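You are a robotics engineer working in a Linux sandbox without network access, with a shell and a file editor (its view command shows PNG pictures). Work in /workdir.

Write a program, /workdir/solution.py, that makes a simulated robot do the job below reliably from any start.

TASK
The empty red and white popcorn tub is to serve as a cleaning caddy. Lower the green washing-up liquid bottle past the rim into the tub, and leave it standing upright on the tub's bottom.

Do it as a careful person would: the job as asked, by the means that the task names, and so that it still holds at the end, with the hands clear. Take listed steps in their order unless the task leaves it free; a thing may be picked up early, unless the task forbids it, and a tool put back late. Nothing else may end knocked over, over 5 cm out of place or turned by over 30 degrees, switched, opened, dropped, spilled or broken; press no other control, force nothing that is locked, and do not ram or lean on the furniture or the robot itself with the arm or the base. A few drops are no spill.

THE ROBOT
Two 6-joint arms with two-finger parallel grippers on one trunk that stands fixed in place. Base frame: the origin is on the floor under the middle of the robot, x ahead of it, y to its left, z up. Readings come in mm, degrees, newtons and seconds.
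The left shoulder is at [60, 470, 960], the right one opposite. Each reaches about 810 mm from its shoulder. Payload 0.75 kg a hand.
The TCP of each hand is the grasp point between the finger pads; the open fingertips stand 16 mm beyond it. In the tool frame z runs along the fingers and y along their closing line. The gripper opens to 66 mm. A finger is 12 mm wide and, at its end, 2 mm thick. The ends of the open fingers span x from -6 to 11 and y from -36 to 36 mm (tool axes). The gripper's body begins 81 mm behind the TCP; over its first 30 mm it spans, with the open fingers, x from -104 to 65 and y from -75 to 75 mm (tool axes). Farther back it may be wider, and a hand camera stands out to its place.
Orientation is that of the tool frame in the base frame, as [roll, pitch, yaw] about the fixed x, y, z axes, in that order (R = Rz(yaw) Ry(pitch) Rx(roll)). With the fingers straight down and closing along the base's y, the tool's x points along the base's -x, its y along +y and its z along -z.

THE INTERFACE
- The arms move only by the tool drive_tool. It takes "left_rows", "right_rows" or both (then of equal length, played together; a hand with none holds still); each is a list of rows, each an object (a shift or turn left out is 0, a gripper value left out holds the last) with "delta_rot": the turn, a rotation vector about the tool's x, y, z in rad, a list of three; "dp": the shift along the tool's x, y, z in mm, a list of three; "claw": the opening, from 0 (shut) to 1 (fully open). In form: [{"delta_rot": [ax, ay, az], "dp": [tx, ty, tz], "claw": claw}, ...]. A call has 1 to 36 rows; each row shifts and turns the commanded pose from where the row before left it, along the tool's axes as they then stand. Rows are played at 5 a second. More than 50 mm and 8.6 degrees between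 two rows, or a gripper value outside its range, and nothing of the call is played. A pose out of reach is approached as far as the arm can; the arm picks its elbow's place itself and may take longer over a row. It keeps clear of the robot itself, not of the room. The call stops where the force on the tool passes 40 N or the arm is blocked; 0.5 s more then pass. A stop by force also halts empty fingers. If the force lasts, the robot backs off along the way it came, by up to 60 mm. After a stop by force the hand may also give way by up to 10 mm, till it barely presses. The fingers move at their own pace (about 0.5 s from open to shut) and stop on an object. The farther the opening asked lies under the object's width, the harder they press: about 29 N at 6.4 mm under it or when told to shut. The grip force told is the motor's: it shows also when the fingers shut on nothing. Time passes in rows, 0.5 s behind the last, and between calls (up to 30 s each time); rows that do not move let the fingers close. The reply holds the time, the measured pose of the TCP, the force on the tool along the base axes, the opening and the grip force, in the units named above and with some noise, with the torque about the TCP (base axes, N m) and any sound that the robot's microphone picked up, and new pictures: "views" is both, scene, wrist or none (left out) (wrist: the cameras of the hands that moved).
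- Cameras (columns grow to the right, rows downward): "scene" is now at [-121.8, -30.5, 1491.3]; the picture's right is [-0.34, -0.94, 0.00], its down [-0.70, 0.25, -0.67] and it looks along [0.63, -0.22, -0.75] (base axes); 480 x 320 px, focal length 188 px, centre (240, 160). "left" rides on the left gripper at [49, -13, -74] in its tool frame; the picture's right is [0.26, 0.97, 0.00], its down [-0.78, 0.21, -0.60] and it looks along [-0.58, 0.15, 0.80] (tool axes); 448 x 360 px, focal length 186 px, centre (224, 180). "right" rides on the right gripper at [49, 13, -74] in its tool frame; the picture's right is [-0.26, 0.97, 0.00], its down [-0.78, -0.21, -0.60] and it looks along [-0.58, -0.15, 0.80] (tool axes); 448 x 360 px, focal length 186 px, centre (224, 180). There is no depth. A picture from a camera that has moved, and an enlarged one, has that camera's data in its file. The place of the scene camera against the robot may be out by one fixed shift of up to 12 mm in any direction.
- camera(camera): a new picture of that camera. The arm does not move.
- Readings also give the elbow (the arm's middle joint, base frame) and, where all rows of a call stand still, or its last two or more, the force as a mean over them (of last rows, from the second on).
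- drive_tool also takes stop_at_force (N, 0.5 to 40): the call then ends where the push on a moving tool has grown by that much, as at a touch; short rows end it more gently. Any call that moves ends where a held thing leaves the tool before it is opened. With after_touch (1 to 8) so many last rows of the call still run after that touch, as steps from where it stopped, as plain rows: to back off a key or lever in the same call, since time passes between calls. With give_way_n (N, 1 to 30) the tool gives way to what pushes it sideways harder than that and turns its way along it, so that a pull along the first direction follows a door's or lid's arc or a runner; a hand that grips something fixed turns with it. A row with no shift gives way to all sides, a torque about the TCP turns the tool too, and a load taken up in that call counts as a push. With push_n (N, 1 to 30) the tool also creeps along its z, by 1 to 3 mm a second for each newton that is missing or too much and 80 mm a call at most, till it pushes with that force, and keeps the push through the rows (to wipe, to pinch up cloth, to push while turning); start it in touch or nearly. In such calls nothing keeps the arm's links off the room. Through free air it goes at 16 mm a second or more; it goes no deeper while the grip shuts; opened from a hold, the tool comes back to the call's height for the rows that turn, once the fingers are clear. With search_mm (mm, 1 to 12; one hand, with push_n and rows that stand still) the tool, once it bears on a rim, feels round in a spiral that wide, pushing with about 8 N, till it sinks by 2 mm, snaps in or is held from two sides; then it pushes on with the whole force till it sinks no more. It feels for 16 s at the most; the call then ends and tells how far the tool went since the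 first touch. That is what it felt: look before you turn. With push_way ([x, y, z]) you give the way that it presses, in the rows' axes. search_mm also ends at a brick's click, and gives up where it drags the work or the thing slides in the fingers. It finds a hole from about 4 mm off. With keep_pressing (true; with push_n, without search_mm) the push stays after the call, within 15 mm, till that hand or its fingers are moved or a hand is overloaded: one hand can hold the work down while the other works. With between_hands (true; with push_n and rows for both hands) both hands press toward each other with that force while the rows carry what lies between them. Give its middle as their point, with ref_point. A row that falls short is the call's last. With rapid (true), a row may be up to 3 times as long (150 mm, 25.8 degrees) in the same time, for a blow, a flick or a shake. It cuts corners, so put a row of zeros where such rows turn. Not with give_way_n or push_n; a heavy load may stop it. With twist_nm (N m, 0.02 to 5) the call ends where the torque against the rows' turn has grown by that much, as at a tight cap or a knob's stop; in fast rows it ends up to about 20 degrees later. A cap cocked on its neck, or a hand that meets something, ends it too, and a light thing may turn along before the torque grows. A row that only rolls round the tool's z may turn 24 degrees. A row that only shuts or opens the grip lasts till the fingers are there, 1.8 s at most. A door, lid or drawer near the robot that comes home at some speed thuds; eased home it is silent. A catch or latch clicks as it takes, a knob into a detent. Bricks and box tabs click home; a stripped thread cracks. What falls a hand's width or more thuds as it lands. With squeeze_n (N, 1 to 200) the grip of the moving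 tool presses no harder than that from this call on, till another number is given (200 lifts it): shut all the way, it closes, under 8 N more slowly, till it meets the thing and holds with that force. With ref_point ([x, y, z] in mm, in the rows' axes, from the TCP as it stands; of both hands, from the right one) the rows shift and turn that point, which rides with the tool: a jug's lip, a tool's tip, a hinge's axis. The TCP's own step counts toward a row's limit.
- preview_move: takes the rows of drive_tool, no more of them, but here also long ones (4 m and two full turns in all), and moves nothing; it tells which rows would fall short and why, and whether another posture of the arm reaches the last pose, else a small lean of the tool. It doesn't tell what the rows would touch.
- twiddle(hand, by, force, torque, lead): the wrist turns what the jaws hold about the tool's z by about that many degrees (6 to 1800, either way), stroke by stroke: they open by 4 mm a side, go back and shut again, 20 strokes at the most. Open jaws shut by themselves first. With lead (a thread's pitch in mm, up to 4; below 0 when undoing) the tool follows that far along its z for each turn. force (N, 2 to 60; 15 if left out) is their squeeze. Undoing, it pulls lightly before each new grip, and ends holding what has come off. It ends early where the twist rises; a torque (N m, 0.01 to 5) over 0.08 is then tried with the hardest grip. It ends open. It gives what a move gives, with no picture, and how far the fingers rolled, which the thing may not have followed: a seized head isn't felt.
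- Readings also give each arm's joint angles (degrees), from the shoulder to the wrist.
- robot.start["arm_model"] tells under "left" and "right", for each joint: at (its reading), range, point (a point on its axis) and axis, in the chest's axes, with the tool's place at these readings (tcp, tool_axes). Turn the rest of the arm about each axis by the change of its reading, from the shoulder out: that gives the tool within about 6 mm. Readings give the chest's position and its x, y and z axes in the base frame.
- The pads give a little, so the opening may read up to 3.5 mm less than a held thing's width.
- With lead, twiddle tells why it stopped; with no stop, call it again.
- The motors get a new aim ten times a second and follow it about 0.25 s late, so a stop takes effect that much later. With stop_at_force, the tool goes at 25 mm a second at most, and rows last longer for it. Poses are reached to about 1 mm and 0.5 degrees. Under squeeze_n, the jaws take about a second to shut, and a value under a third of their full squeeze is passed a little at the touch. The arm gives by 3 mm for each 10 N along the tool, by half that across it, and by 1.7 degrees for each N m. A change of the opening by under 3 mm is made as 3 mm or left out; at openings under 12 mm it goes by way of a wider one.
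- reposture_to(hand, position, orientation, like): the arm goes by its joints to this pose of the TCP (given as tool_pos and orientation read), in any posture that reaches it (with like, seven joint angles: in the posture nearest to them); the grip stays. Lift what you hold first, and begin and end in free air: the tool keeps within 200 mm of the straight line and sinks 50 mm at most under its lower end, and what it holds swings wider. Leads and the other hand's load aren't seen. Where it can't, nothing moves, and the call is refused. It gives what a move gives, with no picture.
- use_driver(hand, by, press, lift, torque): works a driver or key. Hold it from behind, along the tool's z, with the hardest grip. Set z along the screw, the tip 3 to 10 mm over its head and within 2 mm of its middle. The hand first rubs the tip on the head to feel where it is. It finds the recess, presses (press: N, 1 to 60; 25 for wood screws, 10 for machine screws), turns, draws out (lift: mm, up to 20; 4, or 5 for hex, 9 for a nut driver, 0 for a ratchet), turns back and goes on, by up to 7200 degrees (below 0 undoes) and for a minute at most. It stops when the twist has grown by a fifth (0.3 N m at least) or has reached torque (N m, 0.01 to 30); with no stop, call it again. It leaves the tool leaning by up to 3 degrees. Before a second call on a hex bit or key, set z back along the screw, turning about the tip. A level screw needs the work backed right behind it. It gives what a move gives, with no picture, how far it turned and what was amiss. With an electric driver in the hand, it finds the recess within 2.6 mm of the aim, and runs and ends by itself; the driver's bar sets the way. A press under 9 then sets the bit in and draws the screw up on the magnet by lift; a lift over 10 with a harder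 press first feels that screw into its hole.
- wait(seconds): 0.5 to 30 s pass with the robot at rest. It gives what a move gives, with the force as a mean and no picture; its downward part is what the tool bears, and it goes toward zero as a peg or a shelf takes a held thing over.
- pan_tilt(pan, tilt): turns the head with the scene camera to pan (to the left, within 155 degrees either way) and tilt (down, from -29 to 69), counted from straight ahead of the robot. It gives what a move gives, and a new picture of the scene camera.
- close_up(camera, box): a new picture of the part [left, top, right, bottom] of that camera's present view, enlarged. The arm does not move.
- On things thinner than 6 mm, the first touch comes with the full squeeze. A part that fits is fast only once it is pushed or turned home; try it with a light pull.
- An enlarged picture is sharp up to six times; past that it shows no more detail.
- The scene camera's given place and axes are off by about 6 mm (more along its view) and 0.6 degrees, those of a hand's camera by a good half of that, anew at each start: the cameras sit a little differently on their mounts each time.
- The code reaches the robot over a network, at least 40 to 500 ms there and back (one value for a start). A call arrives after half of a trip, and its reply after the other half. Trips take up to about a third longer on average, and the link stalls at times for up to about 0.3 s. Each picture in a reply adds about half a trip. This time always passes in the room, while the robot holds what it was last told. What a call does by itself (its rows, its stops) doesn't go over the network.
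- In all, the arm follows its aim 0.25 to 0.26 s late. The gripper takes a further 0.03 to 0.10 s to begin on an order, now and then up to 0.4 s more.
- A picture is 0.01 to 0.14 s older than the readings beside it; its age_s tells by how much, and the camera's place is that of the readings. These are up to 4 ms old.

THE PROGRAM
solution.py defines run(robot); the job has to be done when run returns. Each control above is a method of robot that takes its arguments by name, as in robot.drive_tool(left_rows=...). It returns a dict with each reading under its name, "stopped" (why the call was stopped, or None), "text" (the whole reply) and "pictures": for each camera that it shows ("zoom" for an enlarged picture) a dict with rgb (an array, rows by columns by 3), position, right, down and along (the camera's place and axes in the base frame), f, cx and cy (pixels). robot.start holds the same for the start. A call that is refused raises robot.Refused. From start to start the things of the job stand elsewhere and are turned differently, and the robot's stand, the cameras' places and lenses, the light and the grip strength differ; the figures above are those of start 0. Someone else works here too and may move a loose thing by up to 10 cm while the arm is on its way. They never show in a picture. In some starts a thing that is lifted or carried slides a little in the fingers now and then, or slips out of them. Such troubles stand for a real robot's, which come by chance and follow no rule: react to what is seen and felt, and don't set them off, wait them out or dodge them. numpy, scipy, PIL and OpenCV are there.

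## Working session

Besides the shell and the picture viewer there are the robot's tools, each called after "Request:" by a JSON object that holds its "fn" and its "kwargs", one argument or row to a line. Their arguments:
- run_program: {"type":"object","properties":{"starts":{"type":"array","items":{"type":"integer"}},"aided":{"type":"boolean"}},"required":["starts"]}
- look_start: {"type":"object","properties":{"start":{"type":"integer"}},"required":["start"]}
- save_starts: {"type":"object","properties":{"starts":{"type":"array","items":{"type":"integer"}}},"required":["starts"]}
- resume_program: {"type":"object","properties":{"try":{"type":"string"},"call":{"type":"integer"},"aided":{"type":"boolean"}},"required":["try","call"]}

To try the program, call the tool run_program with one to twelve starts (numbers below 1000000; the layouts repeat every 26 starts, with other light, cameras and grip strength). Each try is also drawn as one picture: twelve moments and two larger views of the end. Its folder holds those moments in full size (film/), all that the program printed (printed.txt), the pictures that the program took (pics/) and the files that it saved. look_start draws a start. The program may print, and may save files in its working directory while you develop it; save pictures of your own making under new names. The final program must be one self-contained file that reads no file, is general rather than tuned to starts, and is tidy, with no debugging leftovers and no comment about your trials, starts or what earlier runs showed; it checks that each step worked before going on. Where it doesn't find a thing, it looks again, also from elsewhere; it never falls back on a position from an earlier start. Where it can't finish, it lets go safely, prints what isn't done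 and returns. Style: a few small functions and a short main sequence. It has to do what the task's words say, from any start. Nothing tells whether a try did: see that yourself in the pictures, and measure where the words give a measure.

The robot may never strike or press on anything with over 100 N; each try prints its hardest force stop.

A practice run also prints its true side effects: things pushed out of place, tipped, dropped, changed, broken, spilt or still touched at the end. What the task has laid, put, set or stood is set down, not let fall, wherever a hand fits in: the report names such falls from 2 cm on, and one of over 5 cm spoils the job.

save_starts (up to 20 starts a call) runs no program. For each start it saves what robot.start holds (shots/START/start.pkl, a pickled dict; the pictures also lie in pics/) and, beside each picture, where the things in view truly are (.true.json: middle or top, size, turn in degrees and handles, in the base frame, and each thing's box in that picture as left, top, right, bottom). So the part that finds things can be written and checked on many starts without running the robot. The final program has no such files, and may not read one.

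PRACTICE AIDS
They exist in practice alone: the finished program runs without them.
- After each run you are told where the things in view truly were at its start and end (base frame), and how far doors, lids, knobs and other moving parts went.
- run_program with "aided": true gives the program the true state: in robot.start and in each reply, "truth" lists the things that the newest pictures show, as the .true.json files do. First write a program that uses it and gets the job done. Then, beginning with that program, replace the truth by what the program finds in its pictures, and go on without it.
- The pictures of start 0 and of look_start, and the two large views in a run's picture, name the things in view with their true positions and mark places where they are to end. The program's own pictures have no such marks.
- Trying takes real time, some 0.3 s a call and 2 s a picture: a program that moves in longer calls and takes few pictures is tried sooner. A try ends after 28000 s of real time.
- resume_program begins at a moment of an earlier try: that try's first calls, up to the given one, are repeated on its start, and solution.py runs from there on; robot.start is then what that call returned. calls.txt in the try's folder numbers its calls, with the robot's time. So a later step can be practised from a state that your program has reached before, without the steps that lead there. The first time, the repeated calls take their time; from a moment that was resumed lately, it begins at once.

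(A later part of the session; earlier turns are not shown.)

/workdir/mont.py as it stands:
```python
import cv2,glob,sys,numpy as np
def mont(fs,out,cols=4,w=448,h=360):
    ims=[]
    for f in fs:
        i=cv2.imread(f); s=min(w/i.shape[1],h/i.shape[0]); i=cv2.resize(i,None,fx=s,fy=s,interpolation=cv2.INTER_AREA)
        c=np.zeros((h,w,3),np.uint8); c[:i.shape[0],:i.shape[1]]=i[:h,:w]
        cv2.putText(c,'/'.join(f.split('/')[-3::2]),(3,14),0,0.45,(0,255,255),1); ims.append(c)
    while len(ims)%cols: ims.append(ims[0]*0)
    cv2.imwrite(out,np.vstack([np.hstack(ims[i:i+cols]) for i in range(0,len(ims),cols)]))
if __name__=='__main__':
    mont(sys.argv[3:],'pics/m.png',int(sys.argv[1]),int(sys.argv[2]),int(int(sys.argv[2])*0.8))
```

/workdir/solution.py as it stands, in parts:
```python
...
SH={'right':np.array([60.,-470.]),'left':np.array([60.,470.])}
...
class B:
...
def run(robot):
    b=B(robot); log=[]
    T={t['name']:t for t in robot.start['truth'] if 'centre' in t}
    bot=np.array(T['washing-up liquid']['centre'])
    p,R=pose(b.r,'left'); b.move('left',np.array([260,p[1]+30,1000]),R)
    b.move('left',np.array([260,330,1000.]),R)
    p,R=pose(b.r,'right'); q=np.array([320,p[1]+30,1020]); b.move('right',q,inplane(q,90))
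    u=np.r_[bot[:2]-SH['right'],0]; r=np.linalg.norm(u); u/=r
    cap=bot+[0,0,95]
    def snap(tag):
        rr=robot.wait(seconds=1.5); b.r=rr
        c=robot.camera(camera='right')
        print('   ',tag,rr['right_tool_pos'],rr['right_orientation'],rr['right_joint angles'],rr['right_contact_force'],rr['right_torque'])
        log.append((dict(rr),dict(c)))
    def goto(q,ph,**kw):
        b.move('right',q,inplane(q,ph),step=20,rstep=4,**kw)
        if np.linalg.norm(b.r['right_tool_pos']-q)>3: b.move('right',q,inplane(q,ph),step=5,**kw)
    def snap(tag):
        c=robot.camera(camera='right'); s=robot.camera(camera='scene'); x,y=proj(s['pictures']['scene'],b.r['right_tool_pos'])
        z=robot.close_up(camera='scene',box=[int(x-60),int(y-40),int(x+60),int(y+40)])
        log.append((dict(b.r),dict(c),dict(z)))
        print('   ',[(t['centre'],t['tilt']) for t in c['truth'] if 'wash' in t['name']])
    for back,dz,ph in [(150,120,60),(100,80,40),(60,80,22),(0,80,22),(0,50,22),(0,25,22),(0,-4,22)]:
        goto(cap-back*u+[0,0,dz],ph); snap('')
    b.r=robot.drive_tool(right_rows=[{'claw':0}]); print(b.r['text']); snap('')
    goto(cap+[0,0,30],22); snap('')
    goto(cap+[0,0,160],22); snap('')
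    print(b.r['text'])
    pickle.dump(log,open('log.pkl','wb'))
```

View /workdir/pics/m.png

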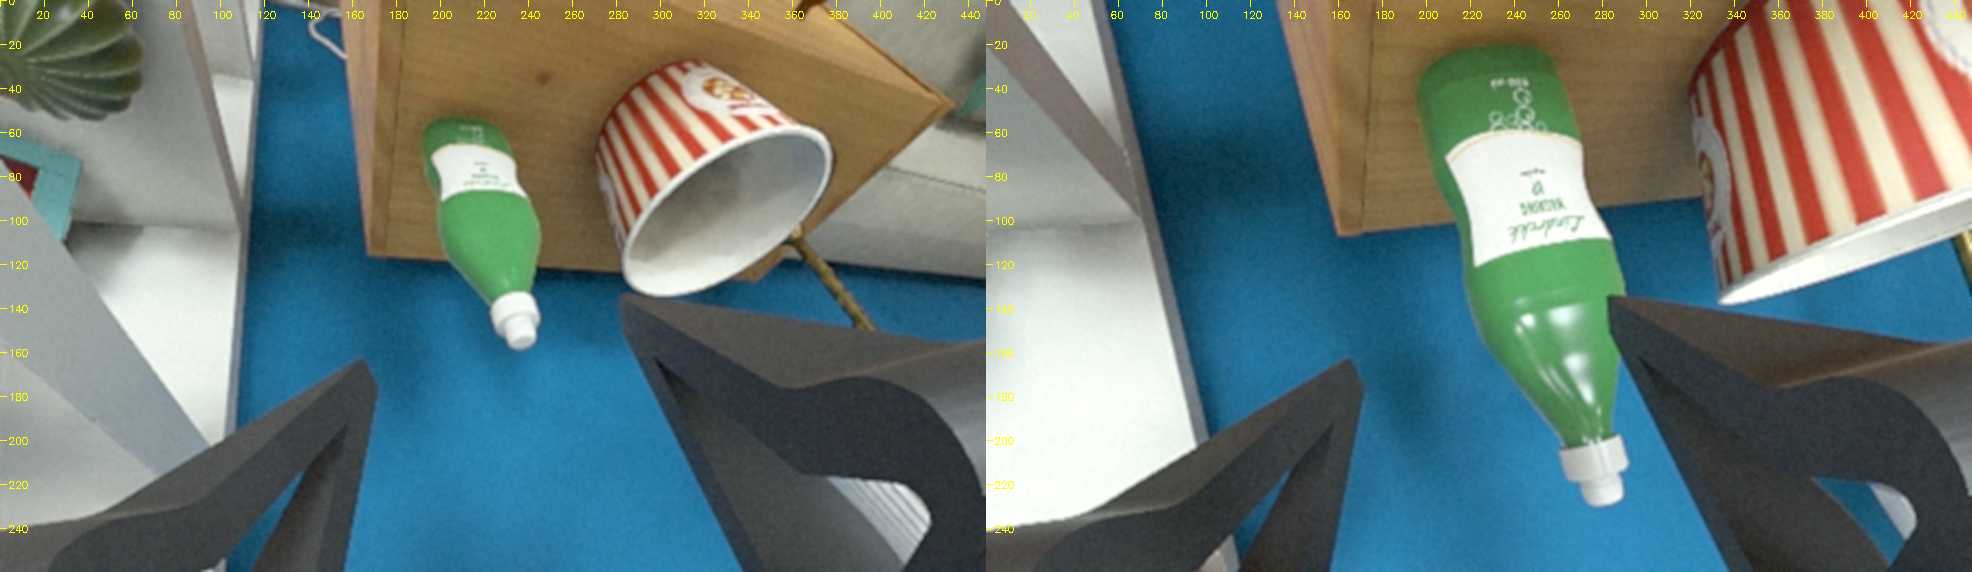

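```bash
cd /workdir; cat > pnp.py <<'E'
import pickle,numpy as np
from scipy.optimize import least_squares
from scipy.spatial.transform import Rotation as Rot
np.set_printoptions(precision=1,suppress=True,linewidth=200)
L=pickle.load(open('runs/006_start3/log.pkl','rb'))
def ray(p,x,y): 
    d=p['along']+p['right']*(x/2.2-p['cx'])/p['f']+p['down']*(y/2.2-p['cy'])/p['f']; return d/np.linalg.norm(d)
V={0:dict(lines=[((0,0,1),(262,0),(237,400)),((0,1,0),(370,256),(620,271)),((1,0,0),(375,0),(370,256)),((0,0,1),(800,240),(868,328))],cap=(520,338),rim=[(622,265),(660,296),(832,160),(800,125),(700,160),(740,270)],corner=(370,256)),
   4:dict(lines=[((0,0,1),(1105-986,0),(1207-986,430)),((0,1,0),(1340-986,236),(1700-986,197)),((1,0,0),(1291-986,0),(1340-986,236))],cap=(1603-986,502),rim=[(1718-986,300),(1850-986,235),(1970-986,190),(1850-986,276)],corner=(1340-986,236))}
def res(x):
    out=[]
    for i,(k,v) in enumerate(V.items()):
        p=L[k][1]['pictures']['right']; R=Rot.from_rotvec(np.radians(x[6*i:6*i+3])); c=p['position']+x[6*i+3:6*i+6]
        for d,a,b in v['lines']:
            n=np.cross(R.apply(ray(p,*a)),R.apply(ray(p,*b))); out.append(100*n@d/np.linalg.norm(n))
        for X,a in (([568,-143,935],v['cap']),([x[12],x[13],697],v['corner'])):
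            d=np.array(X)-c; out+=list(186*np.cross(d/np.linalg.norm(d),R.apply(ray(p,*a))))
        t=np.linspace(0,6.283,3000); d=np.c_[528+79*np.cos(t),50+79*np.sin(t),832+0*t]-c; d/=np.linalg.norm(d,axis=1)[:,None]
        for a in v['rim']: out.append(186*np.linalg.norm(d-R.apply(ray(p,*a)),axis=1).min())
        out+=list(x[6*i+3:6*i+6]/50)
    return np.array(out)
s=least_squares(res,np.r_[np.zeros(12),715,-200],diff_step=1e-3,x_scale=1)
print(s.x.reshape(-1,1).ravel(),s.fun)
E
python3 pnp.py
```

```text
[   1.2    4.7   -4.5   -7.1    3.1   22.5    1.2    2.6   -8.5  -22.1   -7.9    3.5  711.7 -236.6] [ 4.5  1.4 -0.4 -0.1 -1.8  2.9 -0.4  1.3 -0.6  1.2  2.3  3.   2.2  1.   1.   1.5 -0.1  0.1  0.5  1.5 -0.5  2.2 -0.7  0.5  1.3 -0.6  0.8 -1.2  1.5  0.1  0.9  2.5 -0.4 -0.2  0.1]
```

```bash
cd /workdir; python3 - <<'E'
s=open('pnp.py').read()
s=s.replace(",((0,0,1),(800,240),(868,328))","")
s=s.replace("for a in v['rim']: out.append(186*np.linalg.norm(d-R.apply(ray(p,*a)),axis=1).min())","""for a in v['rim']:
            r=R.apply(ray(p,*a)); j=np.linalg.norm(d-r,axis=1).argmin(); n=np.cross(d[j],d[(j+1)%2999]-d[j-1]); out.append(186*r@n/np.linalg.norm(n))""")
s=s.replace("diff_step=1e-3,x_scale=1","jac=lambda x:np.array([(res(x+e*.05)-res(x-e*.05))/.1 for e in np.eye(14)]).T")
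s=s.replace("[568,-143,935]","[568,-143,x[14]]").replace("np.eye(14)","np.eye(15)").replace("715,-200]","715,-200,925]")
open('pnp.py','w').write(s)
E
python3 pnp.py
```

```text
[   3.1    6.5   -4.1    6.3    1.7    6.8    2.2    5.1   -7.9   -3.9    2.2    1.   691.2 -222.2  918.9] [ 1.9 -0.4 -0.  -0.4  0.9  0.1  0.8 -0.7  0.7  2.   0.6  1.6  0.4 -0.2  0.3  0.1  0.   0.1  0.9 -1.8  3.1 -0.1 -0.8  1.8 -0.4  0.8 -0.6  2.6  0.4 -0.2  1.5 -0.1  0.   0. ]
```

```bash
cd /workdir; python3 - <<'E'
s=open('pnp.py').read()
s=s.replace("((0,0,1),(262,0),(237,400))","((0,0,1),(465,150),(520,338))").replace("((0,0,1),(1105-986,0),(1207-986,430))","((0,0,1),(1495-986,90),(1603-986,502))")
open('pnp.py','w').write(s)
E
python3 pnp.py
```

```text
[   0.7    7.4   -4.9    4.5    9.1   26.2    0.8    4.5   -8.7  -15.4   -2.5    7.4  695.5 -234.3  927.4] [ 0.3  1.4 -1.3 -0.3  0.6  0.1  0.9 -0.3  0.7  2.4  0.8  1.7  0.7 -1.  -0.6  0.1  0.2  0.5 -1.3 -0.3  1.9 -0.1 -0.6  1.6 -0.4  0.3 -0.7  2.   0.1  0.2  0.8 -0.3 -0.1  0.1]
```

```bash
cd /workdir; python3 - <<'E'
s=open('solution.py').read()
i=s.index("    for back,dz,ph in")
s=s[:i]+'''    cap=cap+20*np.array([-u[1],u[0],0])
    def truth(tag=''):
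        t=[t for t in b.r['truth'] if 'wash' in t['name']][0]
        print('  T',tag,b.r['right_tool_pos'],b.r['right_orientation'],t['centre'],t['yaw'],t['tilt'],t['foot_top_z'])
        data.append(({k:v for k,v in b.r.items() if k!='pictures'},t))
    data=[]
    for back,dz,ph in [(150,120,60),(100,80,40),(60,60,22),(0,40,22),(0,-3,22)]:
        goto(cap-back*u+[0,0,dz],ph)
    snap(''); truth()
    b.r=robot.drive_tool(right_rows=[{'claw':0}]); truth(); snap('')
    for dz in (20,50,80,120,160):
        goto(cap+[0,0,dz],22); truth()
    snap('')
    for r,az,z,ph in [(700,40,1070,22),(600,40,1070,22),(500,40,1070,22),(450,40,1070,22),(450,50,1070,22),(450,60,1070,22),(450,60,1070,35),(450,60,1070,50),(450,60,1070,35),(450,50,1070,35),(450,40,1070,35),(550,40,1070,35),(650,40,1070,35),(650,40,1070,22),(650,40,1070,10),(650,40,1130,10),(650,40,1130,22),(600,33,1070,22)]:
        goto(np.r_[SH['right']+r*np.array([np.cos(np.radians(az)),np.sin(np.radians(az))]),z],ph); b.r=robot.wait(seconds=.5); truth()
    pickle.dump(log,open('log.pkl','wb')); pickle.dump(data,open('data.pkl','wb'))
    print('\\n'*1, ' '*1500)
'''
open('solution.py','w').write(s)
E
```

```text
(no output)
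```

Request:
{"fn": "run_program", "kwargs": {
  "starts": [3],
  "aided": true
}}

```text
start 3: the program ran to its end; ended at 115 s after 77 calls; force stops 0; side effects: washing up liquid is still touched; picture: runs/008_start3/film.png
truly, at the start (base frame, mm): washing-up liquid middle [568.0, -143.0, 809.0], turned -85.0 degrees; maraca middle [534.0, -464.0, 999.0], turned -81.0 degrees; lamp pull chain middle [568.0, 235.0, 954.0], slid to -0.0 (shut 0.0, open 20.0); table lamp shade middle [572.0, 270.0, 1117.0], turned to -0.0 degrees (shut 0.0, open 360.0); popcorn tub middle [528.0, 50.0, 765.0], turned 5.0 degrees; ceramic cactus ornament middle [535.0, -421.0, 710.0], turned -90.0 degrees; maraca middle [612.0, -567.0, 999.0], turned -88.0 degrees; table lamp middle [572.0, 253.0, 935.0], turned -90.0 degrees; drinking straw middle [521.0, -561.0, 763.0], turned -90.0 degrees; tall glass middle [512.0, -560.0, 750.0], turned -90.0 degrees; colouring book middle [582.0, -457.0, 1288.0], turned -90.0 degrees; colouring book cover middle [582.0, -457.0, 1293.0], turned to -0.0 degrees (shut 0.0, open 175.0)
truly, at the end (base frame, mm): washing-up liquid middle [557.0, -147.0, 981.0], turned -85.0 degrees; maraca middle [534.0, -464.0, 999.0], turned -81.0 degrees; lamp pull chain middle [568.0, 235.0, 954.0], slid to -0.0 (shut 0.0, open 20.0); table lamp shade middle [572.0, 270.0, 1117.0], turned to -0.0 degrees (shut 0.0, open 360.0); colouring book middle [582.0, -457.0, 1288.0], turned -90.0 degrees; popcorn tub middle [528.0, 50.0, 765.0], turned 5.0 degrees; colouring book cover middle [582.0, -457.0, 1293.0], turned to -0.0 degrees (shut 0.0, open 175.0); table lamp middle [572.0, 253.0, 935.0], turned -90.0 degrees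; maraca middle [612.0, -567.0, 999.0], turned -88.0 degrees
truly, parts that move: lamp pull chain slides from 0 (shut) to 20 (open) mm: -0 at the start, -0 to -0 on the way, -0 at the end; table lamp shade turns from 0 (shut) to 360 (open) degrees: -0 at the start, -0 to -0 on the way, -0 at the end; colouring book cover turns from 0 (shut) to 175 (open) degrees: -0 at the start, -0 to -0 on the way, -0 at the end; top chest drawer slides from 0 (shut) to 190 (open) mm: 0 at the start, 0 to 0 on the way, 0 at the end
.0, -59.0, 987.0] -79.0 12 [868.0, 1107.0]
right t 101.6 err [  0.8   0.9 -17.3] 1.3 None [40.0, 21.0, 0.0, 81.9, -5.2, -1.5, 5.2] [2.9, -0.1, -14.7] 27.0
right t 103.3 err [ 2.6 -2.3 -2. ] 0.6 None [39.7, 20.2, 0.0, 80.6, -5.3, -0.3, 5.3] [8.1, 6.4, -9.8] 27.0
  T  [559.2, -53.0, 1128.6] [179.7, 79.5, -140.4] [570.0, -49.0, 1039.0] -78.0 10 [920.0, 1157.0]
right t 106.2 err [-4.9 -1.  16.1] 1.6 None [40.2, 19.9, 0.0, 71.2, -0.2, 19.3, -0.1] [-7.5, -5.0, -13.3] 27.0
right t 107.9 err [-3.8 -2.7 15.9] 1.5 None [40.0, 19.9, 0.0, 71.2, 0.5, 19.5, -0.3] [-15.6, -11.6, -11.4] 27.0
  T  [554.1, -54.9, 1145.9] [179.3, 69.5, -140.6] [557.0, -66.0, 1056.0] -77.0 3 [941.0, 1171.0]
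right t 111.5 err [  5.6   2.9 -22.6] 2.3 None [32.9, 16.4, 0.0, 93.3, 3.1, 4.7, -3.1] [18.6, 12.5, -5.6] 27.0
right t 113.4 err [ 0.4 -2.6  1.6] 0.4 None [32.8, 13.5, 0.0, 94.3, -4.2, 4.1, 4.2] [16.9, 12.3, -3.8] 27.0
  T  [563.4, -145.7, 1071.4] [179.8, 68.2, -147.7] [557.0, -147.0, 981.0] -85.0 3 [867.0, 1096.0]
```

```bash
cd /workdir; cat > an.py <<'E'
import pickle,numpy as np,sys
from scipy.spatial.transform import Rotation as Rot
np.set_printoptions(precision=1,suppress=True,linewidth=200)
D=pickle.load(open(sys.argv[1]+'/data.pkl','rb'))
r0,t0=D[1]
R0=Rot.from_euler('xyz',r0['right_orientation'],degrees=True)
for r,t in D:
    R=Rot.from_euler('xyz',r['right_orientation'],degrees=True); p=np.array(r['right_tool_pos'])
    off=R.inv().apply(np.array(t['centre'])-p); az=np.radians(r['right_joint angles'][0]); 
    d=np.array(t['centre'])-p
    B=(R*R0.inv()); M=B.as_matrix()@Rot.from_euler('z',t0['yaw'],degrees=True).as_matrix()
    print(np.array(r['right_joint angles'])[[0,1,3,4,5,6]],'p',p,'off',off,'dyaw %.0f'%(t['yaw']-np.degrees(np.arctan2(M[1,0],M[0,0]))),'tilt',t['tilt'],'%.1f'%np.degrees(np.arccos(M[2,2])),r['right_finger_gap'],r['right_contact_force'])
E
python3 an.py runs/008_start3; python3 mont.py 3 500 $(ls runs/008_start3/pics/*right.png|tail -3) runs/008_start3/pics/*zoom.png
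```

```text
[ 34.6  31.2 103.4  -0.1 -23.    0. ] p [ 558.6 -126.4  901.7] off [ 86.8 -19.   32.6] dyaw 0 tilt 0 0.1 66.0 [0.3, 1.8, 3.2]
[ 34.6  31.2 103.6  -0.2 -23.1   0. ] p [ 557.8 -126.   901. ] off [ 85.  -21.1  32.5] dyaw 0 tilt 0 0.0 27.6 [-1.5, -0.8, 2.8]
[ 34.6  29.3 103.6  -0.3 -18.2   0.5] p [ 553.7 -128.7  905.1] off [ 82.7 -20.3  37.9] dyaw 0 tilt 1 3.0 27.6 [1.7, 2.7, -16.2]
[ 34.4  24.5 102.6  -1.7 -15.2   1.5] p [ 556.5 -127.8  952.6] off [ 83.6 -20.1  37.7] dyaw 1 tilt 4 0.3 27.6 [-0.1, 1.6, -17.3]
[ 34.6  21.4 100.7   1.8 -10.   -1.5] p [ 557.6 -127.6  982.8] off [ 83.7 -18.9  37.8] dyaw 0 tilt 4 0.6 27.6 [1.4, -0.2, -15.8]
[34.8 17.4 97.9  4.4 -3.2 -4.5] p [ 555.5 -126.3 1025.5] off [82.8 -5.1 36.7] dyaw 2 tilt 4 0.4 27.6 [1.5, -0.1, -14.6]
[34.7 14.8 93.9 -0.5  3.4  0.2] p [ 556.4 -126.4 1063.6] off [83.2 -4.5 36.1] dyaw 2 tilt 4 0.4 27.6 [1.6, 1.1, -14.7]
[40.  34.2 61.1  1.7 16.6 -1.8] p [ 596.3  -17.2 1073.1] off [ 81.6 -12.9  35.9] dyaw 2 tilt 4 0.2 27.6 [-9.5, -7.2, -4.2]
[40.1 13.6 94.6 -2.2  3.7  2.5] p [ 518.4  -84.2 1070. ] off [81.4  1.1 36.1] dyaw 3 tilt 5 0.3 27.3 [15.9, 12.3, -6.7]
[ 39.9  -4.7 117.7  -3.7  -2.1   3.5] p [ 441.3 -149.9 1075.5] off [82.1 -2.2 35.8] dyaw 2 tilt 6 0.7 27.3 [8.9, 8.0, -2.9]
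[ 39.9 -13.3 127.1  -4.1  -1.9   4.2] p [ 403.9 -181.2 1070.4] off [83.  -2.1 35.9] dyaw 2 tilt 5 0.3 27.3 [13.5, 10.0, -7.4]
[ 50.1 -13.5 127.1   3.6  -1.1  -4.2] p [ 347.  -126.8 1069.3] off [82.1 -0.8 35.1] dyaw 2 tilt 4 0.9 27.3 [7.8, 8.6, -5.3]
[ 60.2 -13.3 127.1  10.9  -1.4 -11.2] p [ 283.4  -81.3 1068.9] off [82.   0.2 34.2] dyaw 2 tilt 4 0.8 27.3 [-2.2, -1.1, -11.2]
[ 59.9 -11.6 117.1   1.   19.8  -1.1] p [ 284.6  -79.7 1070.5] off [82.1 -6.2 33.6] dyaw 2 tilt 9 13.6 27.3 [-8.1, -10.0, -11.2]
[ 59.9  -6.4 104.3  -0.1  42.2   0.2] p [ 286.7  -80.2 1070.2] off [70.9 -1.1 51.8] dyaw -2 tilt 8 28.5 27.3 [-6.8, -10.9, -11.5]
[ 60.  -11.8 117.7   0.3  18.8  -0.1] p [ 284.4  -80.2 1070.1] off [69.7 -6.  52.3] dyaw 0 tilt 9 13.0 27.3 [7.9, 14.9, -1.6]
[ 49.8 -12.3 117.4   0.6  19.4  -0.4] p [ 349.1 -126.8 1074.9] off [69.3 -6.  54.4] dyaw 0 tilt 9 12.8 27.3 [-5.5, -5.7, -13.0]
[ 39.9 -11.7 117.4  -1.1  19.4   1.4] p [ 406.  -182.3 1070. ] off [70.4 -6.  54.6] dyaw -0 tilt 8 13.4 27.0 [-9.3, -8.8, -11.2]
[40.   7.2 95.5 -0.1 22.6  0.2] p [ 483.4 -114.8 1069.1] off [70.6 -7.6 54.4] dyaw 0 tilt 7 13.6 27.0 [-12.2, -10.5, -10.1]
[40.  26.8 66.1  0.5 32.4 -0.7] p [ 558.   -50.6 1069.9] off [69.9 -6.9 53.4] dyaw 1 tilt 7 13.7 27.0 [-17.7, -15.5, -11.4]
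[40.1 23.1 80.1  2.7  8.7 -2.9] p [ 556.5  -50.6 1070.2] off [ 77.3 -11.   44.1] dyaw 1 tilt 11 0.2 27.0 [19.2, 17.0, -4.7]
[ 40.   22.7  87.8   0.2 -11.6  -0.2] p [ 557.3  -53.4 1077.3] off [ 86.9 -19.5  28.5] dyaw 0 tilt 12 12.6 27.0 [10.6, 9.2, -2.8]
[39.9 20.2 80.6 -5.4 -0.3  5.4] p [ 559.2  -53.  1128.6] off [86.1 -3.9 27. ] dyaw 1 tilt 10 11.1 27.0 [8.6, 7.4, -9.9]
[40.  19.9 71.2  0.5 19.5 -0.3] p [ 554.1  -54.9 1145.9] off [ 85.9 -10.7  26.9] dyaw 3 tilt 3 1.1 27.0 [-14.3, -9.9, -11.5]
[32.9 13.5 94.4 -4.   4.   4.1] p [ 563.4 -145.7 1071.4] off [86.2  2.2 27.9] dyaw 2 tilt 3 0.2 27.0 [17.3, 12.4, -5.2]
```

View /workdir/pics/m.png

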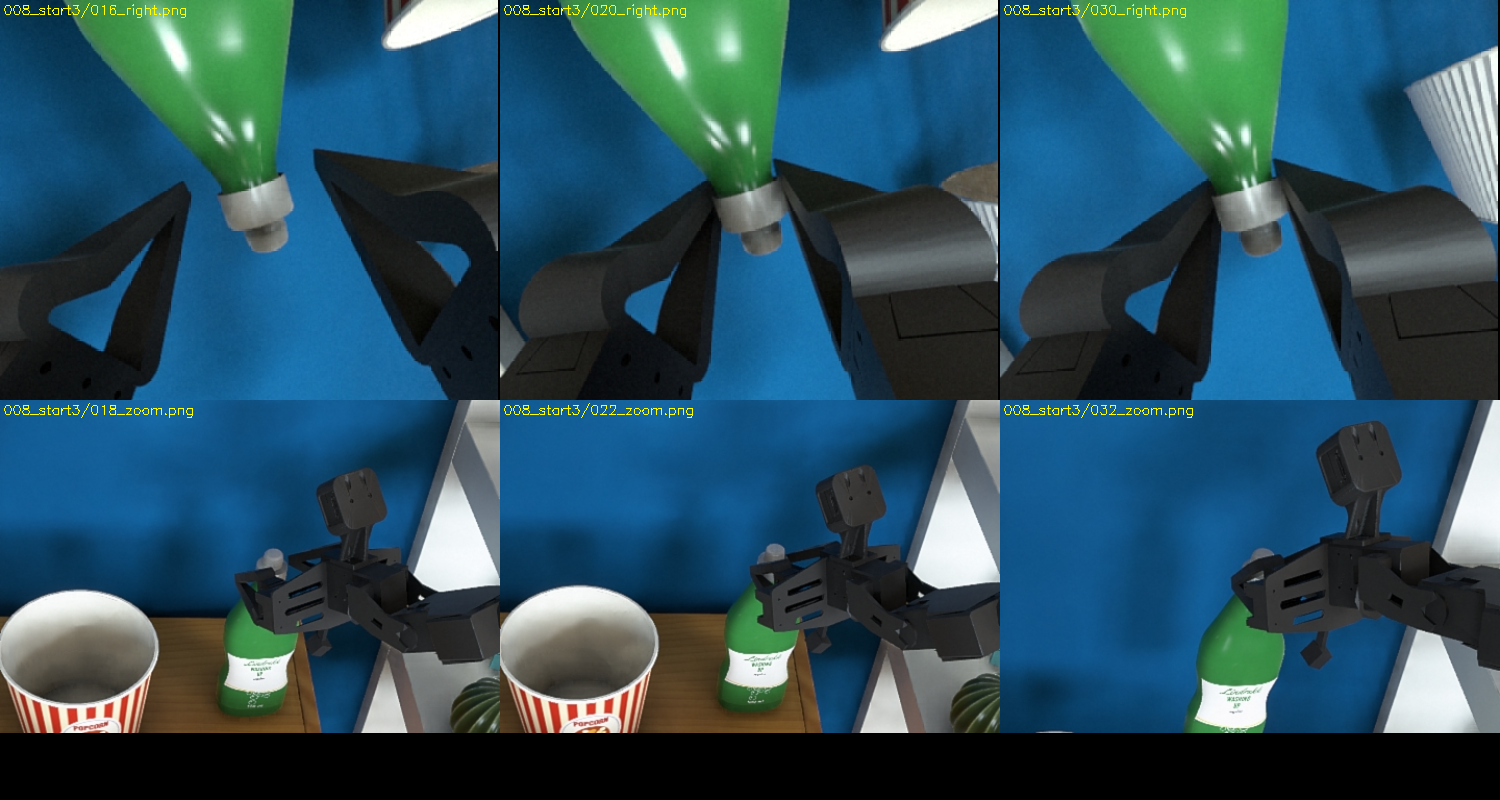

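```bash
cd /workdir; mkdir -p src; cat > src/vision.py <<'E'
GREEN, WHITE, STRIPED = range(3)


def ramp(value, low, high):
    return np.clip((value - low) / (high - low), 0, 1)


def colours(rgb):
    """How well each colour fits the classes: green, white, striped, red and the robot's black."""
    r, g, b = np.moveaxis(rgb, -1, 0)
    top, low = rgb.max(-1), rgb.min(-1)
    chroma = (top - low) / (top + 10)
    green = ramp((g - np.maximum(r, b)) / (g + 10), 0.08, 0.2)
    white = ramp(chroma, 0.48, 0.34) * ramp(top, 60, 90) * (1 - green)
    red = ramp((g - b) / np.maximum(r - b, 1), 0.36, 0.24) * ramp((r - np.maximum(g, b)) / (r + 10), 0.2, 0.35)
    black = ramp(chroma, 0.4, 0.3) * ramp(top, 90, 60)
    return np.stack([green, white, np.maximum(white, red), red, black], -1)


class View:
    """A picture with its camera."""

    def __init__(self, picture):
        self.rgb = cv2.GaussianBlur(picture["rgb"].astype(np.float32), (0, 0), 0.8)
        self.eye = np.array(picture["position"], float)
        self.axes = np.array([picture["right"], picture["down"], picture["along"]], float)
        self.f = picture["f"]
        self.centre = np.array([picture["cx"], picture["cy"]])
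        self.size = np.array(self.rgb.shape[1::-1])

    def project(self, points):
        local = (points - self.eye) @ self.axes.T
        depth = np.maximum(local[..., 2], 1.0)
        return self.centre + self.f * local[..., :2] / depth[..., None], depth

    def ray(self, pixel):
        """The step along a pixel's line of sight for each mm of depth."""
        return np.append((pixel - self.centre) / self.f, 1) @ self.axes

    def sample(self, pixels):
        pixels = pixels.astype(np.float32) - 0.5
        return cv2.remap(self.rgb, pixels[..., 0], pixels[..., 1], cv2.INTER_LINEAR, borderMode=cv2.BORDER_REPLICATE)


class Pose(NamedTuple):
    """Where the middle of a thing's foot (or the TCP) is, and how the thing is turned."""
    place: np.ndarray
    turn: Rotation

    def at(self, height):
        return self.place + self.turn.apply([0, 0, height])

    def tilt(self):
        return np.degrees(np.arccos(np.clip(self.turn.apply(UP)[2], -1, 1)))


class Shape:
    """A body of oval sections, given as rows of (height, half width, half thickness)."""

    def __init__(self, profile, paint):
        rows = np.array(profile, float)
        along = np.r_[0, np.cumsum(np.linalg.norm(np.diff(rows[:, :2], axis=0), axis=1))]
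        steps = np.linspace(0, along[-1], int(along[-1] / 1.5))
        z, a, b = (np.interp(steps, along, column)[:, None] for column in rows.T)
        angle = np.linspace(0, 2 * np.pi, 97)
        self.points = np.stack(np.broadcast_arrays(a * np.cos(angle), b * np.sin(angle), z), -1)
        tangent = np.stack(np.broadcast_arrays(-a * np.sin(angle), b * np.cos(angle), 0 * z), -1)
        normals = np.cross(tangent, np.gradient(self.points, axis=0))
        self.normals = normals / np.linalg.norm(normals, axis=-1, keepdims=True)
        self.rings = self.points[np.searchsorted(steps, along[1:-1]), ::3]
        self.paint = paint
        self.height = rows[-1, 0]

    def mask(self, pose, view):
        pixels, _ = view.project(self.rings @ pose.turn.as_matrix().T + pose.place)
        pixels = (np.clip(pixels - 0.5, -4000, 4000) * 8).astype(np.int32)
        mask = np.zeros(view.rgb.shape[:2], np.uint8)
        for pair in zip(pixels, pixels[1:]):
            cv2.fillConvexPoly(mask, cv2.convexHull(np.vstack(pair)), 1, shift=3)
        return mask

    def outline(self, pose, view):
        """Points on the outline in that view, their outward directions in the picture and their colour classes."""
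        turn = pose.turn.as_matrix()
        facing = (self.normals * ((view.eye - pose.place) @ turn - self.points)).sum(-1)
        both = np.concatenate([self.points, self.normals], -1)
        found = []
        for one, other in ((np.s_[:-1], np.s_[1:]), (np.s_[:, :-1], np.s_[:, 1:])):
            flips = facing[one] * facing[other] < 0
            share = (facing[one][flips] / (facing[one] - facing[other])[flips])[:, None]
            found.append(both[one][flips] * (1 - share) + both[other][flips] * share)
        local, normals = np.split(np.vstack(found), 2, axis=1)
        points = local @ turn.T + pose.place
        pixels, depth = view.project(points)
        outward = normals @ turn.T @ view.axes[:2].T
        outward /= np.linalg.norm(outward, axis=1, keepdims=True) + 1e-9
        keep = np.flatnonzero((depth > 20) & np.all((pixels > 4) & (pixels < view.size - 4), axis=1))
        column, row = (pixels[keep] + 2.5 * outward[keep]).astype(int).T
        keep = keep[self.mask(pose, view)[row, column] == 0]
        keep = keep[np.unique((pixels[keep] // 3) @ [1, 1000], return_index=True)[1]]
        return points[keep], outward[keep], self.paint(local[keep])


def edge_offsets(view, points, outward, paint, reach):
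    """How many pixels outward the true edge lies from each point; NaN where none shows within reach (mm)."""
    pixels, depth = view.project(points)
    span = max(3, int(reach * view.f / np.median(depth)))
    steps = np.arange(-span - 4, span + 5)
    lines = view.sample(pixels[:, None] + steps[:, None] * outward[:, None])
    classes = colours(lines)
    own = classes[np.arange(len(points)), :, paint]
    inside, outside = (own[:, :-8] + own[:, 2:-6]) / 2, (own[:, 6:-2] + own[:, 8:]) / 2
    change = np.linalg.norm(np.sqrt(lines[:, 2:]) - np.sqrt(lines[:, :-2]), axis=-1)
    clear = inside * (1 - outside) * (1 - classes[:, 7:-1, -1])
    best = (change[:, 3:-3] * clear * np.exp(-(steps[4:-4] / span) ** 2 / 2)).argmax(1)
    each = np.arange(len(points))
    before, peak, after = (change[each, best + k] for k in (2, 3, 4))
    fine = np.clip((after - before) / (2 * np.maximum(2 * peak - before - after, 1e-3)), -1, 1)
    return np.where((clear[each, best] > 0.3) & (peak > 0.6), best - span + fine, np.nan)


def fit(shape, guess, views, spread, reaches=(20, 14, 10, 7, 5, 3, 3)):
    """Moves a guess till the shape's outline lies on the edges in the views.

    spread: how far the guess may be out along x, y, z (mm) and about them (degrees).
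    Returns the pose and the share of its outline that lies on an edge.
    """
    stiffness = np.diag(np.r_[spread[:3], np.radians(spread[3:])] ** -2.0)
    pose, support = guess, 0.0
    for reach in reaches:
        slopes, misses = [], []
        for view in views:
            points, outward, paint = shape.outline(pose, view)
            if len(points) < 10:
                continue
            pixels, depth = view.project(points)
            lean = (outward * (pixels - view.centre)).sum(1) / view.f
            push = np.c_[outward, -lean] @ view.axes
            slopes.append(np.c_[push, np.cross(points - pose.place, push)])
            misses.append(edge_offsets(view, points, outward, paint, reach) * depth / view.f)
        if not slopes:
            return guess, 0.0
        slope, miss = np.vstack(slopes), np.concatenate(misses)
        seen = np.isfinite(miss)
        slope, miss = slope[seen], miss[seen]
        drift = np.r_[pose.place - guess.place, (pose.turn * guess.turn.inv()).as_rotvec()]
        step = np.zeros(6)
        for scale in reach * np.array([1, 0.6, 0.4, 0.25, 0.25]):
            weight = 60 / len(seen) / scale ** 2 / (1 + ((miss - slope @ step) / scale) ** 2)
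            step = np.linalg.solve((slope.T * weight) @ slope + stiffness, (slope.T * weight) @ miss - stiffness @ drift)
        pose = Pose(pose.place + step[:3], Rotation.from_rotvec(step[3:]) * pose.turn)
        support = np.exp(-((miss - slope @ step) / 1.5) ** 2).sum() / len(seen)
    return pose, support
E
cat > src/head.py <<'E'
"""Stands the washing-up liquid bottle upright in the popcorn tub. Lengths in mm."""
from typing import NamedTuple

import cv2
import numpy as np
from scipy.spatial.transform import Rotation

UP = np.array([0.0, 0.0, 1.0])
E
cat > dev.py <<'E'
import json,glob,pickle,os
for f in ('head','vision'): exec(open(f'/workdir/src/{f}.py').read())
np.set_printoptions(precision=1,suppress=True,linewidth=200)
def load(f):
    d=json.load(open(f[:-4]+'.json')); d['rgb']=cv2.imread(f)[...,::-1].copy(); return View(d)
def up(x,y,z,yaw=0): return Pose(np.array([x,y,z],float),Rotation.from_euler('z',yaw,degrees=True))
def draw(view,items,S=2):
    im=cv2.resize(view.rgb.astype(np.uint8),None,fx=S,fy=S,interpolation=cv2.INTER_CUBIC)
    for shape,pose in items:
        P,o,c=shape.outline(pose,view)
        if len(P)==0: continue
        px,_=view.project(P); e=edge_offsets(view,P,o,c,3)
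        for p,ee in zip(px,e): cv2.circle(im,tuple(((p*S-.5)*8).astype(int)),7,(255,255,0) if np.isfinite(ee) else (255,0,255),-1,cv2.LINE_AA,3)
    return im
def tile(ims,cols,w=640,out='pics/m.png'):
    h=int(w*.75); o=[]
    for i in ims:
        s=min(w/i.shape[1],h/i.shape[0]); i=cv2.resize(i,None,fx=s,fy=s,interpolation=cv2.INTER_AREA); c=np.zeros((h,w,3),np.uint8); c[:i.shape[0],:i.shape[1]]=i[:h,:w]; o.append(c)
    while len(o)%cols: o.append(o[0]*0)
    cv2.imwrite(out,np.vstack([np.hstack(o[i:i+cols]) for i in range(0,len(o),cols)])[...,::-1])
E
cat > prof.py <<'E'
from dev import *
import sys
def bpaint(p): return np.where((p[:,2]>192.5)|((p[:,2]>35)&(p[:,2]<95)&(abs(p[:,0])<27)),WHITE,GREEN)
def tpaint(p): return np.where(p[:,2]>130,WHITE,STRIPED)
B=np.array([(0,1,1),(0,33,19),(4,37,23),(12,39,25),(30,39,25),(50,38,24),(70,36,23),(90,37,24),(110,39,25),(125,38,24),(140,34,22),(155,27,19),(170,20,16),(183,14.5,13.5),(193,13,13),(193,15,15),(210,15,15),(210,9,9),(223,9,9),(225,7,7),(225,1,1)],float)
T=np.array([(0,1,1),(0,57,57),(131,76,76),(131,79,79),(135,79,79),(135,1,1)],float)
data=[('runs/004_start0/pics/002_zoom.png',(446,-256,697,-140)),('runs/004_start5/pics/002_zoom.png',(485,-173,697,31))]
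data+=[(f'runs/005_start2/pics/{n}.png',(552,-138,697,172)) for n in('005_right','009_right','007_right','006_zoom','008_zoom','010_zoom','012_zoom')]
data+=[(f'runs/005_start3/pics/{n}.png',(568,-143,697,-85)) for n in('005_right','009_right','007_right','006_zoom','008_zoom','010_zoom','012_zoom')]
data+=[('runs/007_start3/pics/009_zoom.png',(568,-143,697,-85)),('runs/007_start3/pics/014_zoom.png',(568,-143,697,-85))]
V=[load(f) for f,_ in data]; G=[up(*g) for _,g in data]
sh=Shape(B,bpaint); P=[]
for v,g in zip(V,G):
    c=[fit(sh,Pose(g.place+d*np.array([-.54,.84,0]),g.turn),[v],[20,20,20,1.5,1.5,2]) for d in(-30,-15,0,15,30)]
    P.append(max(c,key=lambda x:x[1])[0])
def sym(B):
    B=B.copy(); B[14:,2]=B[14:,1]; return B
idx=[(i,j) for i in range(1,14) for j in(1,2)]+[((14,),1),((15,16),1),((17,18),1),((14,15),0),((16,17),0)]
def apply(B,k,d):
    B=B.copy(); i,j=idx[k]; B[np.array(i),j]+=d; return sym(B)
for it in range(10):
    sh=Shape(B,bpaint); A=[];y=[]
    for n,(v,g) in enumerate(zip(V,G)):
        P[n],s=fit(sh,Pose(P[n].place,g.turn) if it<0 else P[n],[v],[20,20,20,.5,.5,.5],(6,4,3))
        pts,o,c=sh.outline(P[n],v); px,dep=v.project(pts); m=edge_offsets(v,pts,o,c,4)*dep/v.f; ok=np.isfinite(m)
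        push=np.c_[o,-(o*(px-v.centre)).sum(1)/v.f]@v.axes; loc=P[n].turn.inv().apply(pts-P[n].place); pl=P[n].turn.inv().apply(push)
        flat=sh.points.reshape(-1,3)
        from scipy.spatial import cKDTree
        near=cKDTree(flat).query(loc)[1]; ri,ci=np.unravel_index(near,sh.points.shape[:2])
        along=np.r_[0,np.cumsum(np.linalg.norm(np.diff(B[:,:2],axis=0),axis=1))]; st=np.linspace(0,along[-1],sh.points.shape[0])[ri]; ang=ci*2*np.pi/96
        J=np.zeros((len(pts),len(idx)+6*len(V)))
        for k in range(len(idx)):
            D=apply(B,k,1)-B; dz,da,db=(np.interp(st,along,D[:,q]) for q in range(3))
            J[:,k]=pl[:,0]*da*np.cos(ang)+pl[:,1]*db*np.sin(ang)+pl[:,2]*dz
        J[:,len(idx)+6*n:len(idx)+6*n+6]=np.c_[push,np.cross(pts-P[n].place,push)/100]
        w=1/np.sqrt(1+(m[ok]/.8)**2); A.append(J[ok]*w[:,None]); y.append(m[ok]*w)
    A=np.vstack(A); y=np.concatenate(y); reg=np.r_[np.full(len(idx),2.),np.tile([.3,.3,.3,3,3,3],len(V))]
    x=np.linalg.solve(A.T@A+np.diag(reg**2),A.T@y)
    for k in range(len(idx)): B=apply(B,k,x[k])
    print(it,y.std().round(2),abs(x[:len(idx)]).max().round(2))
print(B.round(1).tolist()); sh=Shape(B,bpaint)
ims=[]
for n,v in enumerate(V):
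    p,s=fit(sh,P[n],[v],[20,20,20,.5,.5,.5],(4,3)); print(data[n][0],p.place-G[n].place,round(p.tilt(),1),np.degrees((p.turn*G[n].turn.inv()).as_rotvec()),round(s,2)); ims.append(draw(v,[(sh,p)]))
tile([ims[i] for i in(0,1,3,4,7,8,10,11,14,15,16,12)],4,480)
E
python3 prof.py
```

```text
0 0.47 1.2
1 0.41 0.76
2 0.38 0.54
3 0.36 0.46
4 0.35 0.3
5 0.34 0.28
6 0.34 0.26
7 0.33 0.28
8 0.33 0.24
9 0.33 0.24
[[0.0, 1.0, 1.0], [0.0, 32.9, 17.5], [4.0, 36.9, 21.8], [12.0, 37.7, 25.8], [30.0, 38.4, 27.7], [50.0, 39.2, 23.4], [70.0, 34.1, 24.2], [90.0, 36.3, 25.9], [110.0, 39.5, 27.0], [125.0, 39.4, 27.2], [140.0, 35.5, 24.8], [155.0, 28.5, 19.9], [170.0, 21.8, 18.5], [183.0, 15.4, 15.2], [194.4, 12.5, 12.5], [194.4, 15.3, 15.3], [210.2, 15.3, 15.3], [210.2, 9.5, 9.5], [223.0, 9.5, 9.5], [225.0, 7.0, 7.0], [225.0, 1.0, 1.0]]
runs/004_start0/pics/002_zoom.png [-0.3  8.6 17. ] 0.7 [ 0.5 -0.4  2.7] 0.81
runs/004_start5/pics/002_zoom.png [-31.8   8.1  22.4] 0.2 [ 0.1 -0.2  2.6] 0.79
runs/005_start2/pics/005_right.png [-6.4 12.2 15.7] 2.6 [ 2.6 -0.1 -2. ] 0.65
runs/005_start2/pics/009_right.png [  4.6 -12.3   9.9] 1.9 [ 1.2 -1.4 -5.7] 0.76
runs/005_start2/pics/007_right.png [ 2.2  0.2 12.9] 2.8 [ 2.5 -1.2 -5.2] 0.83
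runs/005_start2/pics/006_zoom.png [-0.7 15.8 11.7] 2.7 [ 2.7 -0.3 -5.1] 0.94
runs/005_start2/pics/008_zoom.png [ 4.8 -0.4 11.7] 2.1 [ 1.8 -1.  -4.8] 0.99
runs/005_start2/pics/010_zoom.png [  1.4 -13.6  11.6] 0.9 [ 0.2  0.8 -3.9] 0.96
runs/005_start2/pics/012_zoom.png [ -1.  -14.4  10.3] 1.4 [ 0.1  1.4 -1.6] 0.98
runs/005_start3/pics/005_right.png [16.3 -5.9 14.3] 5.4 [-2.3 -4.9  1.5] 0.66
runs/005_start3/pics/009_right.png [-15.6  30.4   7.3] 3.4 [-1.  -3.3  7.8] 0.71
runs/005_start3/pics/007_right.png [10.6 -1.6 10.8] 4.7 [-2.6 -4.   5.5] 0.73
runs/005_start3/pics/006_zoom.png [20.9 -5.   9.1] 5.4 [-3.3 -4.3  6.6] 0.96
runs/005_start3/pics/008_zoom.png [20.1 -0.3  8.6] 5.9 [-2.7 -5.3  3.9] 0.98
runs/005_start3/pics/010_zoom.png [-14.   20.2   8.2] 3.7 [-3.4 -1.5  2.6] 0.93
runs/005_start3/pics/012_zoom.png [-5.3  6.1  7.9] 4.6 [-4.3 -1.6  0.9] 0.98
runs/007_start3/pics/009_zoom.png [-17.3  -0.7   7.5] 0.4 [-0.3  0.3 -1.8] 0.75
runs/007_start3/pics/014_zoom.png [-24.    1.   13.2] 0.4 [-0.2  0.3  0.4] 0.77
```

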